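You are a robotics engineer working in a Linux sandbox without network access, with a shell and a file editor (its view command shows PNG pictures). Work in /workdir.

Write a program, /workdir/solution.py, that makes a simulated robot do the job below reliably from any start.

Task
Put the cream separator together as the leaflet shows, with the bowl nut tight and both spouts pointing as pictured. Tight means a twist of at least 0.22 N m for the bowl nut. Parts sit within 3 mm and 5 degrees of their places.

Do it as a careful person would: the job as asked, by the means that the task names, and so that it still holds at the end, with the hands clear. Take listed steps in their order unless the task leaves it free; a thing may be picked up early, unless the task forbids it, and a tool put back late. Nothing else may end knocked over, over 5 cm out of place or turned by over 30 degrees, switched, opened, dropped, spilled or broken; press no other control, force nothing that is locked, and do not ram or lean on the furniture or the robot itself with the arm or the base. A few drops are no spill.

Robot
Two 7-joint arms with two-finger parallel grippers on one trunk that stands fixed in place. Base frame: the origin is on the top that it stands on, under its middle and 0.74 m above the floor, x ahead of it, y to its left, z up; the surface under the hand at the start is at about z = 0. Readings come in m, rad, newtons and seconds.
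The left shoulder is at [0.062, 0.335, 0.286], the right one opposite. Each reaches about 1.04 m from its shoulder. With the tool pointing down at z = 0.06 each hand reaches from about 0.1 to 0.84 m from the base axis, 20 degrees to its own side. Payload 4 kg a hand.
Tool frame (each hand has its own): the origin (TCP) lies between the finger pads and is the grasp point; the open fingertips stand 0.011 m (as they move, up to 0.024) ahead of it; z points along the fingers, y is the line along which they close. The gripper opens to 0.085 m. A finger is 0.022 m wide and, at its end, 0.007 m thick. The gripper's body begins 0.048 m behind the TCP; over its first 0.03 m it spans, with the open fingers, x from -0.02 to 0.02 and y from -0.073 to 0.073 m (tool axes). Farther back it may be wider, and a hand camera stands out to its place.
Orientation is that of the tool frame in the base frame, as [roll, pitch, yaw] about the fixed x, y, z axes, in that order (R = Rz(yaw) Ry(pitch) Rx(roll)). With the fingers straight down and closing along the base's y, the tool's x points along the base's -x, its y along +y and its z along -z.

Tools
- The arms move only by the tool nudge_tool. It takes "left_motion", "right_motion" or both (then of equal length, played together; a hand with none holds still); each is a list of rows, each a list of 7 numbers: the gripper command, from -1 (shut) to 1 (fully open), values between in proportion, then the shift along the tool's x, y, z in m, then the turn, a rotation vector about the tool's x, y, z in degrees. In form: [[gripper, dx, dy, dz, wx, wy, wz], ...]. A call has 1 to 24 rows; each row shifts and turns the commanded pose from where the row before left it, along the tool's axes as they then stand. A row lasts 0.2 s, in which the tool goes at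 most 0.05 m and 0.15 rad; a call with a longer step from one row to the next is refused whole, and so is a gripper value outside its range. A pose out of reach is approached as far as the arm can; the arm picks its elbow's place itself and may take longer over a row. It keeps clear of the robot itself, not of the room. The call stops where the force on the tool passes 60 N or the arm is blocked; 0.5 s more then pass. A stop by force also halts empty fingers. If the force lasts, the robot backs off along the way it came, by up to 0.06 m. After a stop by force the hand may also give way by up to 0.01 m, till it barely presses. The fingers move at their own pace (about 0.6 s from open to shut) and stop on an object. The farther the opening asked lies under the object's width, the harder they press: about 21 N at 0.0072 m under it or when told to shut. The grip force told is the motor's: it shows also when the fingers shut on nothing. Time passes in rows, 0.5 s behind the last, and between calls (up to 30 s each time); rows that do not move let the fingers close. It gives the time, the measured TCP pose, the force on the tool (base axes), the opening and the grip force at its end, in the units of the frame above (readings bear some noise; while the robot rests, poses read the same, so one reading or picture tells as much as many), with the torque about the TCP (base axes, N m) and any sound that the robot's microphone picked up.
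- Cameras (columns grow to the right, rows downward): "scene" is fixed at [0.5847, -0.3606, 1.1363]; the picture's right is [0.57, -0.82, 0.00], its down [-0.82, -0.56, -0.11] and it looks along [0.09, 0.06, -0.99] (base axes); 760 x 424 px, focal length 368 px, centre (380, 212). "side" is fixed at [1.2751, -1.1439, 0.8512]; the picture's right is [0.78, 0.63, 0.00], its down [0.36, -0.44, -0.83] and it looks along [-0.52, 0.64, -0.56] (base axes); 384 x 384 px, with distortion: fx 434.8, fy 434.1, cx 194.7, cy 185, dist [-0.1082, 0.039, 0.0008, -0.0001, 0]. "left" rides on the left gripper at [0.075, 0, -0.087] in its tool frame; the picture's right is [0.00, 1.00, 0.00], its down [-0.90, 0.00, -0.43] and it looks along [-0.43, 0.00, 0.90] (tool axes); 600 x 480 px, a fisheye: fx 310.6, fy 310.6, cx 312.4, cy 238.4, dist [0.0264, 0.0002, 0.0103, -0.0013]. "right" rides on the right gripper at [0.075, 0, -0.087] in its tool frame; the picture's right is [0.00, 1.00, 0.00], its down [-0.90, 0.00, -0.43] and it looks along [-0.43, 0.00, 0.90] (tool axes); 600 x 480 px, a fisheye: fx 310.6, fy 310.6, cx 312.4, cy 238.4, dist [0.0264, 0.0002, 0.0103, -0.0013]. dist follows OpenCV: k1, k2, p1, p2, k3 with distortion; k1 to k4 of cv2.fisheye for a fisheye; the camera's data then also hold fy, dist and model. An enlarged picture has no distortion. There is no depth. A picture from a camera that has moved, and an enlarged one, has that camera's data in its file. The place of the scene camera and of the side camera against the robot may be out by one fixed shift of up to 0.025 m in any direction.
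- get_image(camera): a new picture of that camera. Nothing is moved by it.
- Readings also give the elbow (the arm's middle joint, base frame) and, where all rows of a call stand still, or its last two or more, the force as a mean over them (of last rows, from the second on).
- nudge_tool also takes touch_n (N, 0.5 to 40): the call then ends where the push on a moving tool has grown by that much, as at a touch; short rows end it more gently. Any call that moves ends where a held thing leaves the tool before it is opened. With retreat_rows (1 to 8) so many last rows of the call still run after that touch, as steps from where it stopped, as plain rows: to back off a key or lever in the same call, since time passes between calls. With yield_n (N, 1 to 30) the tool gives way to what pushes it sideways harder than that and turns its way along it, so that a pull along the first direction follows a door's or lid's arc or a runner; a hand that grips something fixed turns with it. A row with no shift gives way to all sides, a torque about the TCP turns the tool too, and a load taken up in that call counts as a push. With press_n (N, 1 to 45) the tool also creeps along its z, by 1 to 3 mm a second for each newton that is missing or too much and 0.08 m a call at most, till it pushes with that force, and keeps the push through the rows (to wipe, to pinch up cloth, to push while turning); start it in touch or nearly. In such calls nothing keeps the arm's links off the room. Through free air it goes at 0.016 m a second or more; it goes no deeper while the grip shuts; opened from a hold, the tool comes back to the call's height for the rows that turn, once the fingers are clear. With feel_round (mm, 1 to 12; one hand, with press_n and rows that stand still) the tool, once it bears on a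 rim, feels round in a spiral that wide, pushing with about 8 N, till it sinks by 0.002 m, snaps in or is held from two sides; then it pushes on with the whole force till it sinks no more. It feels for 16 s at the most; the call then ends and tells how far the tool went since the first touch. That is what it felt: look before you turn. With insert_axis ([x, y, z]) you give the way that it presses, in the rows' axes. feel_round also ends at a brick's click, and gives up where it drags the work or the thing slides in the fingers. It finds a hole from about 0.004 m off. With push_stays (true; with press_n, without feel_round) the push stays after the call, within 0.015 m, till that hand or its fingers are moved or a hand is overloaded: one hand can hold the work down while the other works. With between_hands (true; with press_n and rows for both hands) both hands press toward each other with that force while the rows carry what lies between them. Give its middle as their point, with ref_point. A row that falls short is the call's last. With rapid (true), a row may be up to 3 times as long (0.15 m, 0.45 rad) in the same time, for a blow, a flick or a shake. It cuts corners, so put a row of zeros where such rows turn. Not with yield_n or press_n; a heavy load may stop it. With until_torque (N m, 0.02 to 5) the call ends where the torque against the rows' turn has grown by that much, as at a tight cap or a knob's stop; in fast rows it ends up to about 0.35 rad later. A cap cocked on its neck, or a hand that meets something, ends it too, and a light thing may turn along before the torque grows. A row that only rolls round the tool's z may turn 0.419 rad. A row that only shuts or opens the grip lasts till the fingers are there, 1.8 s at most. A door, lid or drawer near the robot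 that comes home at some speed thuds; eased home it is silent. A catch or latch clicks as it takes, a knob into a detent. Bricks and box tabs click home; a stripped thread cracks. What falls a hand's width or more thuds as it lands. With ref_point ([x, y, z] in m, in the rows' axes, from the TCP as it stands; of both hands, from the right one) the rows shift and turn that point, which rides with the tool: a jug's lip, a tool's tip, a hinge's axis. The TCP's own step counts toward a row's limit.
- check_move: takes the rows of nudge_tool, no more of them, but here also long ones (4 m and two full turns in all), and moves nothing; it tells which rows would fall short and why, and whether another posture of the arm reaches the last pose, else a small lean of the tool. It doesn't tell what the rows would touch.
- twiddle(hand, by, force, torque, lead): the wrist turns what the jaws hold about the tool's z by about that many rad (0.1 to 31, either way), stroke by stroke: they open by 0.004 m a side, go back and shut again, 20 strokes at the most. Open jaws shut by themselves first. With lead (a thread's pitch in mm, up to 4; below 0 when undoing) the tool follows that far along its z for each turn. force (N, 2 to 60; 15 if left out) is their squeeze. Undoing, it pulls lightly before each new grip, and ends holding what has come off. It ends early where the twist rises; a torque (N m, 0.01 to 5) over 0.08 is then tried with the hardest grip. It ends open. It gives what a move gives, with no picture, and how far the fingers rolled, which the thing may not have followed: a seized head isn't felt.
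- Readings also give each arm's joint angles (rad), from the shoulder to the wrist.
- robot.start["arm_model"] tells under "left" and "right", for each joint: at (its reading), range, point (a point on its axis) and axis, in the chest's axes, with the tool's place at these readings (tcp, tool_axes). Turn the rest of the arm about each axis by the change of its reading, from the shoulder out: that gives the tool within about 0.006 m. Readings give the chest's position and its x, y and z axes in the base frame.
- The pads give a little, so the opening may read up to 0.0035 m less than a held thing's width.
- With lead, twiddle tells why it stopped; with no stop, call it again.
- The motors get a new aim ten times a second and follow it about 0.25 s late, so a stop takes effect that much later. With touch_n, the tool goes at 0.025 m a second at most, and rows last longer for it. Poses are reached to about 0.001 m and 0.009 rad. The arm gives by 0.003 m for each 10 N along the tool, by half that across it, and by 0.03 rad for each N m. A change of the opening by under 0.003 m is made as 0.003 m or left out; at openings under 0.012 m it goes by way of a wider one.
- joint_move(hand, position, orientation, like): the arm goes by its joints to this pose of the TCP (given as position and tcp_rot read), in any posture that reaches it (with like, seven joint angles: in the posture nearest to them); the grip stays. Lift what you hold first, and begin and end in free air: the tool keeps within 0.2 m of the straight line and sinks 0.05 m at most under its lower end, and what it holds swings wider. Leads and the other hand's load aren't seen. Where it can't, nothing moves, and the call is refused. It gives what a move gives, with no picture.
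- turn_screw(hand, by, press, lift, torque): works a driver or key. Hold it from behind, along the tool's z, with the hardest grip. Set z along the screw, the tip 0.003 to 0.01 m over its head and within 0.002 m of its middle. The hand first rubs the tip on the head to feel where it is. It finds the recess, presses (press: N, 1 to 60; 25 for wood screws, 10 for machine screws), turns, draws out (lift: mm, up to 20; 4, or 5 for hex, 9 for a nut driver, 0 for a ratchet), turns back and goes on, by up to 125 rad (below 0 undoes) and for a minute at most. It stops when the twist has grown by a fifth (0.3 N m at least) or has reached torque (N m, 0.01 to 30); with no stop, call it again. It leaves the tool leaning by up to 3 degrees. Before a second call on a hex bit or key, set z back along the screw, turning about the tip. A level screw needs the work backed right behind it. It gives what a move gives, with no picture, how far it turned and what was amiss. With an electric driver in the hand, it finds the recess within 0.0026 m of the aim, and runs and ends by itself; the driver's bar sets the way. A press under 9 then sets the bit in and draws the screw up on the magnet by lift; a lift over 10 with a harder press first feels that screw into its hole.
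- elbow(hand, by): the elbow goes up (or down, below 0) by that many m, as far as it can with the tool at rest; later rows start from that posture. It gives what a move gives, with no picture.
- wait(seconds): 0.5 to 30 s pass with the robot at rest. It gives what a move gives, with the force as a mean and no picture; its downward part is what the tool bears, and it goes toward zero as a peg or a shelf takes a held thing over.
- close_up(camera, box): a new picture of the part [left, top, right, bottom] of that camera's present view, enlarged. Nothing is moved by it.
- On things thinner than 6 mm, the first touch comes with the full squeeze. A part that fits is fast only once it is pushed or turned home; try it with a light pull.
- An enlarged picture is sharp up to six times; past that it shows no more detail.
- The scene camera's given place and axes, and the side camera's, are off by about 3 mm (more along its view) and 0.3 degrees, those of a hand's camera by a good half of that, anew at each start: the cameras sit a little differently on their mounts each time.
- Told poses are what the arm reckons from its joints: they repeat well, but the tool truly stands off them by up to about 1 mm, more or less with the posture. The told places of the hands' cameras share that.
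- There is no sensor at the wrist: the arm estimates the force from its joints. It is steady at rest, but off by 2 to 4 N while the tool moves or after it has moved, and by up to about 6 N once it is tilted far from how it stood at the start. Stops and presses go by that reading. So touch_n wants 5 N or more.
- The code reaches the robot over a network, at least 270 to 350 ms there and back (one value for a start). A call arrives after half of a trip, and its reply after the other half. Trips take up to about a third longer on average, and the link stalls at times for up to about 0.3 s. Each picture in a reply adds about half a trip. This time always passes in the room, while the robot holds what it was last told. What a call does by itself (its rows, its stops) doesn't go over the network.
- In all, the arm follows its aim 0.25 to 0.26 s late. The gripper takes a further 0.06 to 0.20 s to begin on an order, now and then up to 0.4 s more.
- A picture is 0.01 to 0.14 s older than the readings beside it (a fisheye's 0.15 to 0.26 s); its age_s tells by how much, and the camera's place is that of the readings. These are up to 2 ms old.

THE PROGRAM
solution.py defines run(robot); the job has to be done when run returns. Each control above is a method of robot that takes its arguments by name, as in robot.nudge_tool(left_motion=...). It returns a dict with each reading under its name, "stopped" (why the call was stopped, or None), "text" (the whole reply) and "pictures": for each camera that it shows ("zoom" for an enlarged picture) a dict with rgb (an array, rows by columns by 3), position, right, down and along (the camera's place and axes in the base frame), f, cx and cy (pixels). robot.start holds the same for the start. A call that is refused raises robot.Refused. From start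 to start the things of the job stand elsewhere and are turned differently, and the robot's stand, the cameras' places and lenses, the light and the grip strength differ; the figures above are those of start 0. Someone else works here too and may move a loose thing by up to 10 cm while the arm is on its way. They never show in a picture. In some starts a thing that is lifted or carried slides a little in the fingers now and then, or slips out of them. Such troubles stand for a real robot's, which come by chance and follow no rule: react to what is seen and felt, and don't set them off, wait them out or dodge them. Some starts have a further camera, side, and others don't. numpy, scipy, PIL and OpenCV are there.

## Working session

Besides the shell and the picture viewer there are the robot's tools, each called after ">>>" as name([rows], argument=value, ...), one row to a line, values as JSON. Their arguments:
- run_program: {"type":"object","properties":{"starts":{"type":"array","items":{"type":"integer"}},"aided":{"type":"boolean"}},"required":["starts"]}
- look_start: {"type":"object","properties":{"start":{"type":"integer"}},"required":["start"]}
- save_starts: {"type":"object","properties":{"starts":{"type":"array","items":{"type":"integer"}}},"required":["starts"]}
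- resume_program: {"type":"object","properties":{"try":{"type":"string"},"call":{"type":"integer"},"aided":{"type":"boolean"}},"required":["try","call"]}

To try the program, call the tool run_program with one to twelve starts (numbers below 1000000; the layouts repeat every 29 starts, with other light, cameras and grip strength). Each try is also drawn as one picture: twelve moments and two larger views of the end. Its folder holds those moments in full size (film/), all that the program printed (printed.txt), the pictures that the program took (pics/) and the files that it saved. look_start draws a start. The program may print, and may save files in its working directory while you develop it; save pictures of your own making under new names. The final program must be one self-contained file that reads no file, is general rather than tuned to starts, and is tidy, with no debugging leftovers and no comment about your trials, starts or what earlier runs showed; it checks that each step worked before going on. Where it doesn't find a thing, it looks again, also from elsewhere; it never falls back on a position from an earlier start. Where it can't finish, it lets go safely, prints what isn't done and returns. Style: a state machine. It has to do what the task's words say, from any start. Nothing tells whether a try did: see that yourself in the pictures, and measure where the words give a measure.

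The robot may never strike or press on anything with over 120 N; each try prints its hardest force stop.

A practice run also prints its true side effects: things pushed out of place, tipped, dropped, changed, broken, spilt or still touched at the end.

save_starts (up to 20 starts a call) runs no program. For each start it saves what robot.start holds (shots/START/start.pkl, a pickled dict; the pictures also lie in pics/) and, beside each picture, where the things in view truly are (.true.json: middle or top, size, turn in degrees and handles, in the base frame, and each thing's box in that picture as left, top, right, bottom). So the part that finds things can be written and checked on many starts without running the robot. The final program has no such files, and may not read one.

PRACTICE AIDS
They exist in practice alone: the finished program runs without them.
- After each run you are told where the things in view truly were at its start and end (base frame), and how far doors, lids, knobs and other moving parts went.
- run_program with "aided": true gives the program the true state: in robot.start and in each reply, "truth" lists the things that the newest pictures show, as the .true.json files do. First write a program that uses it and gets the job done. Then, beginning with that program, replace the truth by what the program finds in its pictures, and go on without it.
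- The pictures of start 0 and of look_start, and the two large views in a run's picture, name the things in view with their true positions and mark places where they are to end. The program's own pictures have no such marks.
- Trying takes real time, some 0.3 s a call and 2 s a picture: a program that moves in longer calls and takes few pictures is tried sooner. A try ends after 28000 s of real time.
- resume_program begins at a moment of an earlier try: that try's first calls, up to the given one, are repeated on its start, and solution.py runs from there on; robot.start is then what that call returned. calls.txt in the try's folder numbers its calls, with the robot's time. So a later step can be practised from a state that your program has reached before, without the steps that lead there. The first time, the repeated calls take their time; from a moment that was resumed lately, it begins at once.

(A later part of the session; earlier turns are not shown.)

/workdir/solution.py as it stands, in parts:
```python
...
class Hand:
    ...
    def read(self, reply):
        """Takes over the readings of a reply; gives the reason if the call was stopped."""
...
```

View /workdir/v/end48.png

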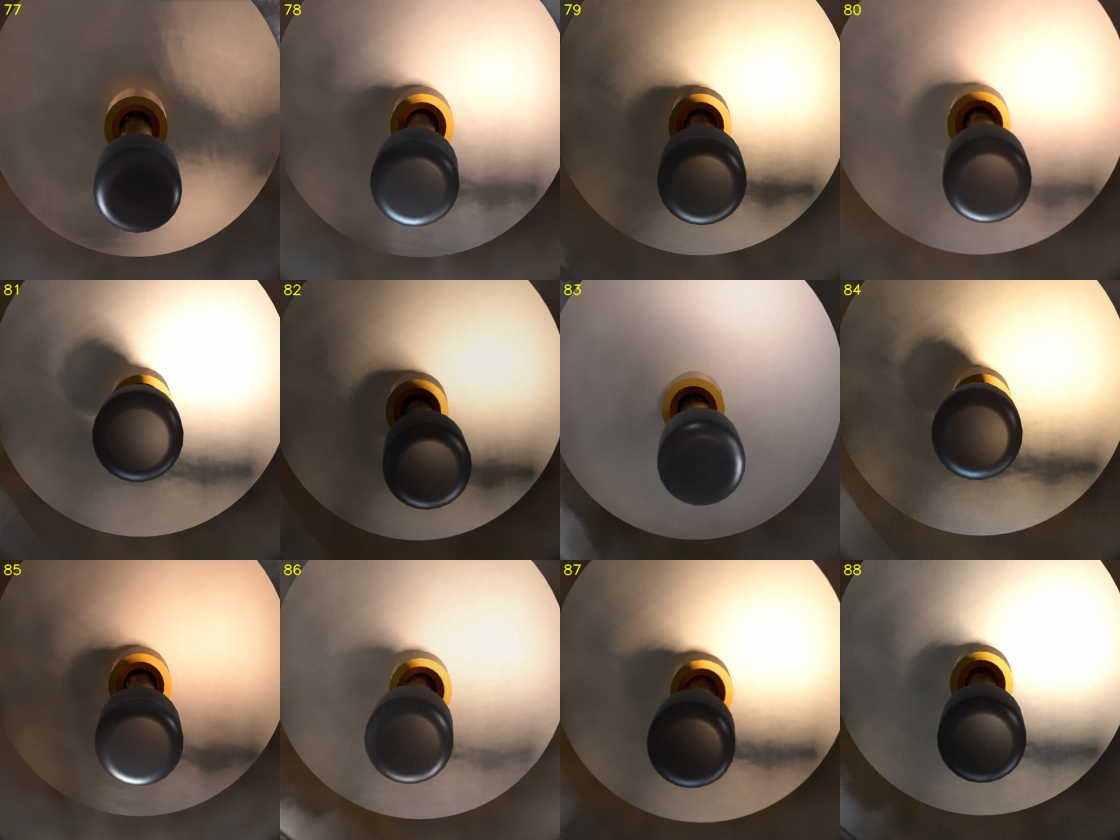

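View /workdir/v/wide48.png

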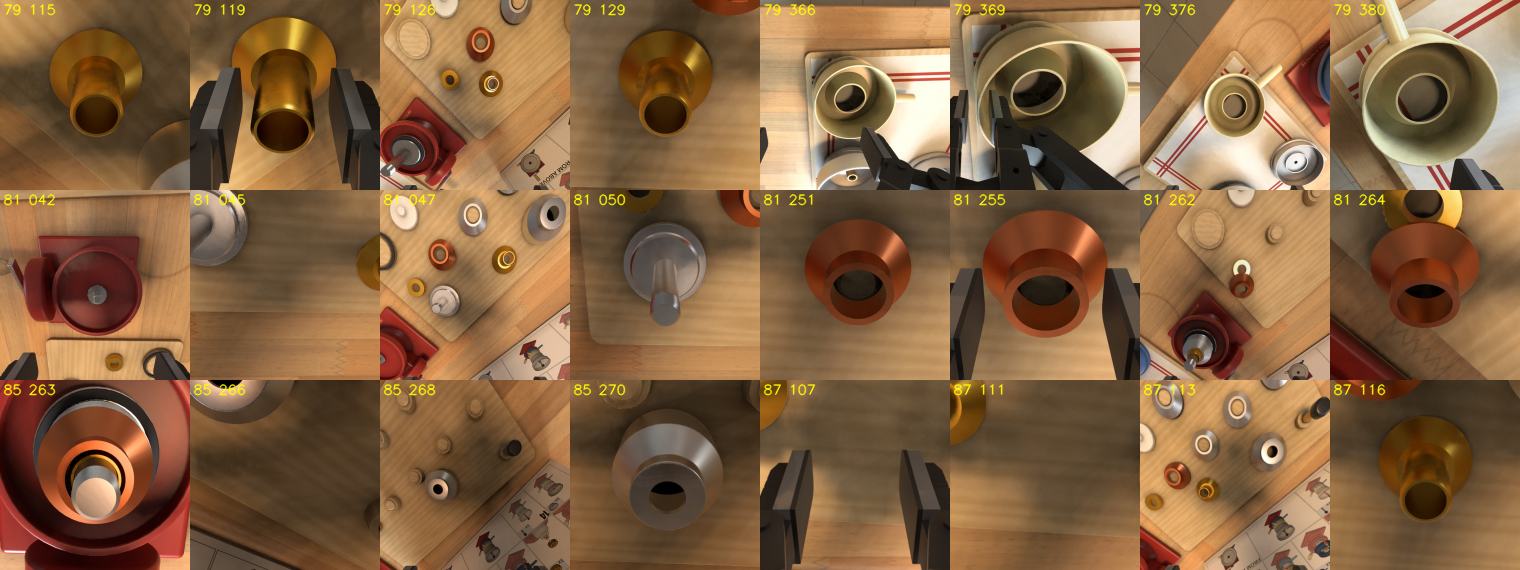

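View /workdir/v/all3.png

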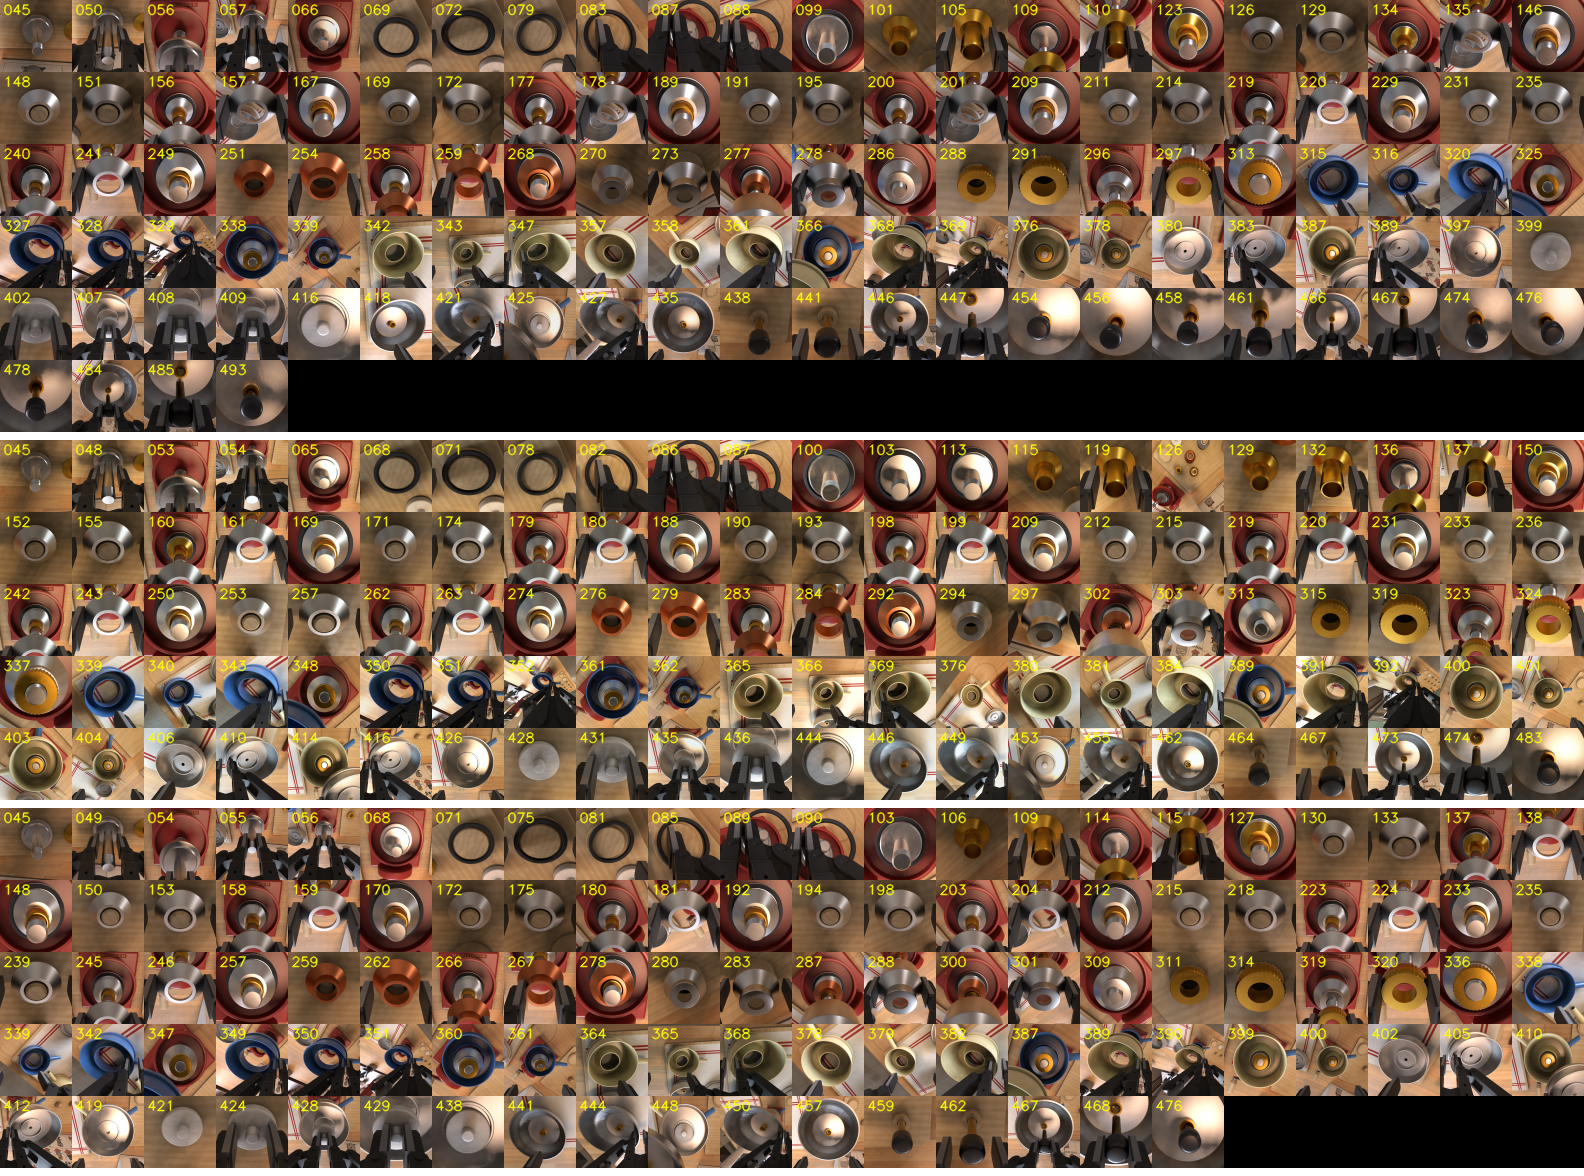

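```bash
cd /workdir && md5sum solution.py final_048.py && wc -l solution.py && python3 -c "import ast;ast.parse(open('solution.py').read());print('parses')"; grep -nE "open\(|truth|pickle|imwrite|\.save\(|np\.load" solution.py | head
```

```text
1838aabfb011800583c0df6e4dee4c70  solution.py
1838aabfb011800583c0df6e4dee4c70  final_048.py
1665 solution.py
parses
```

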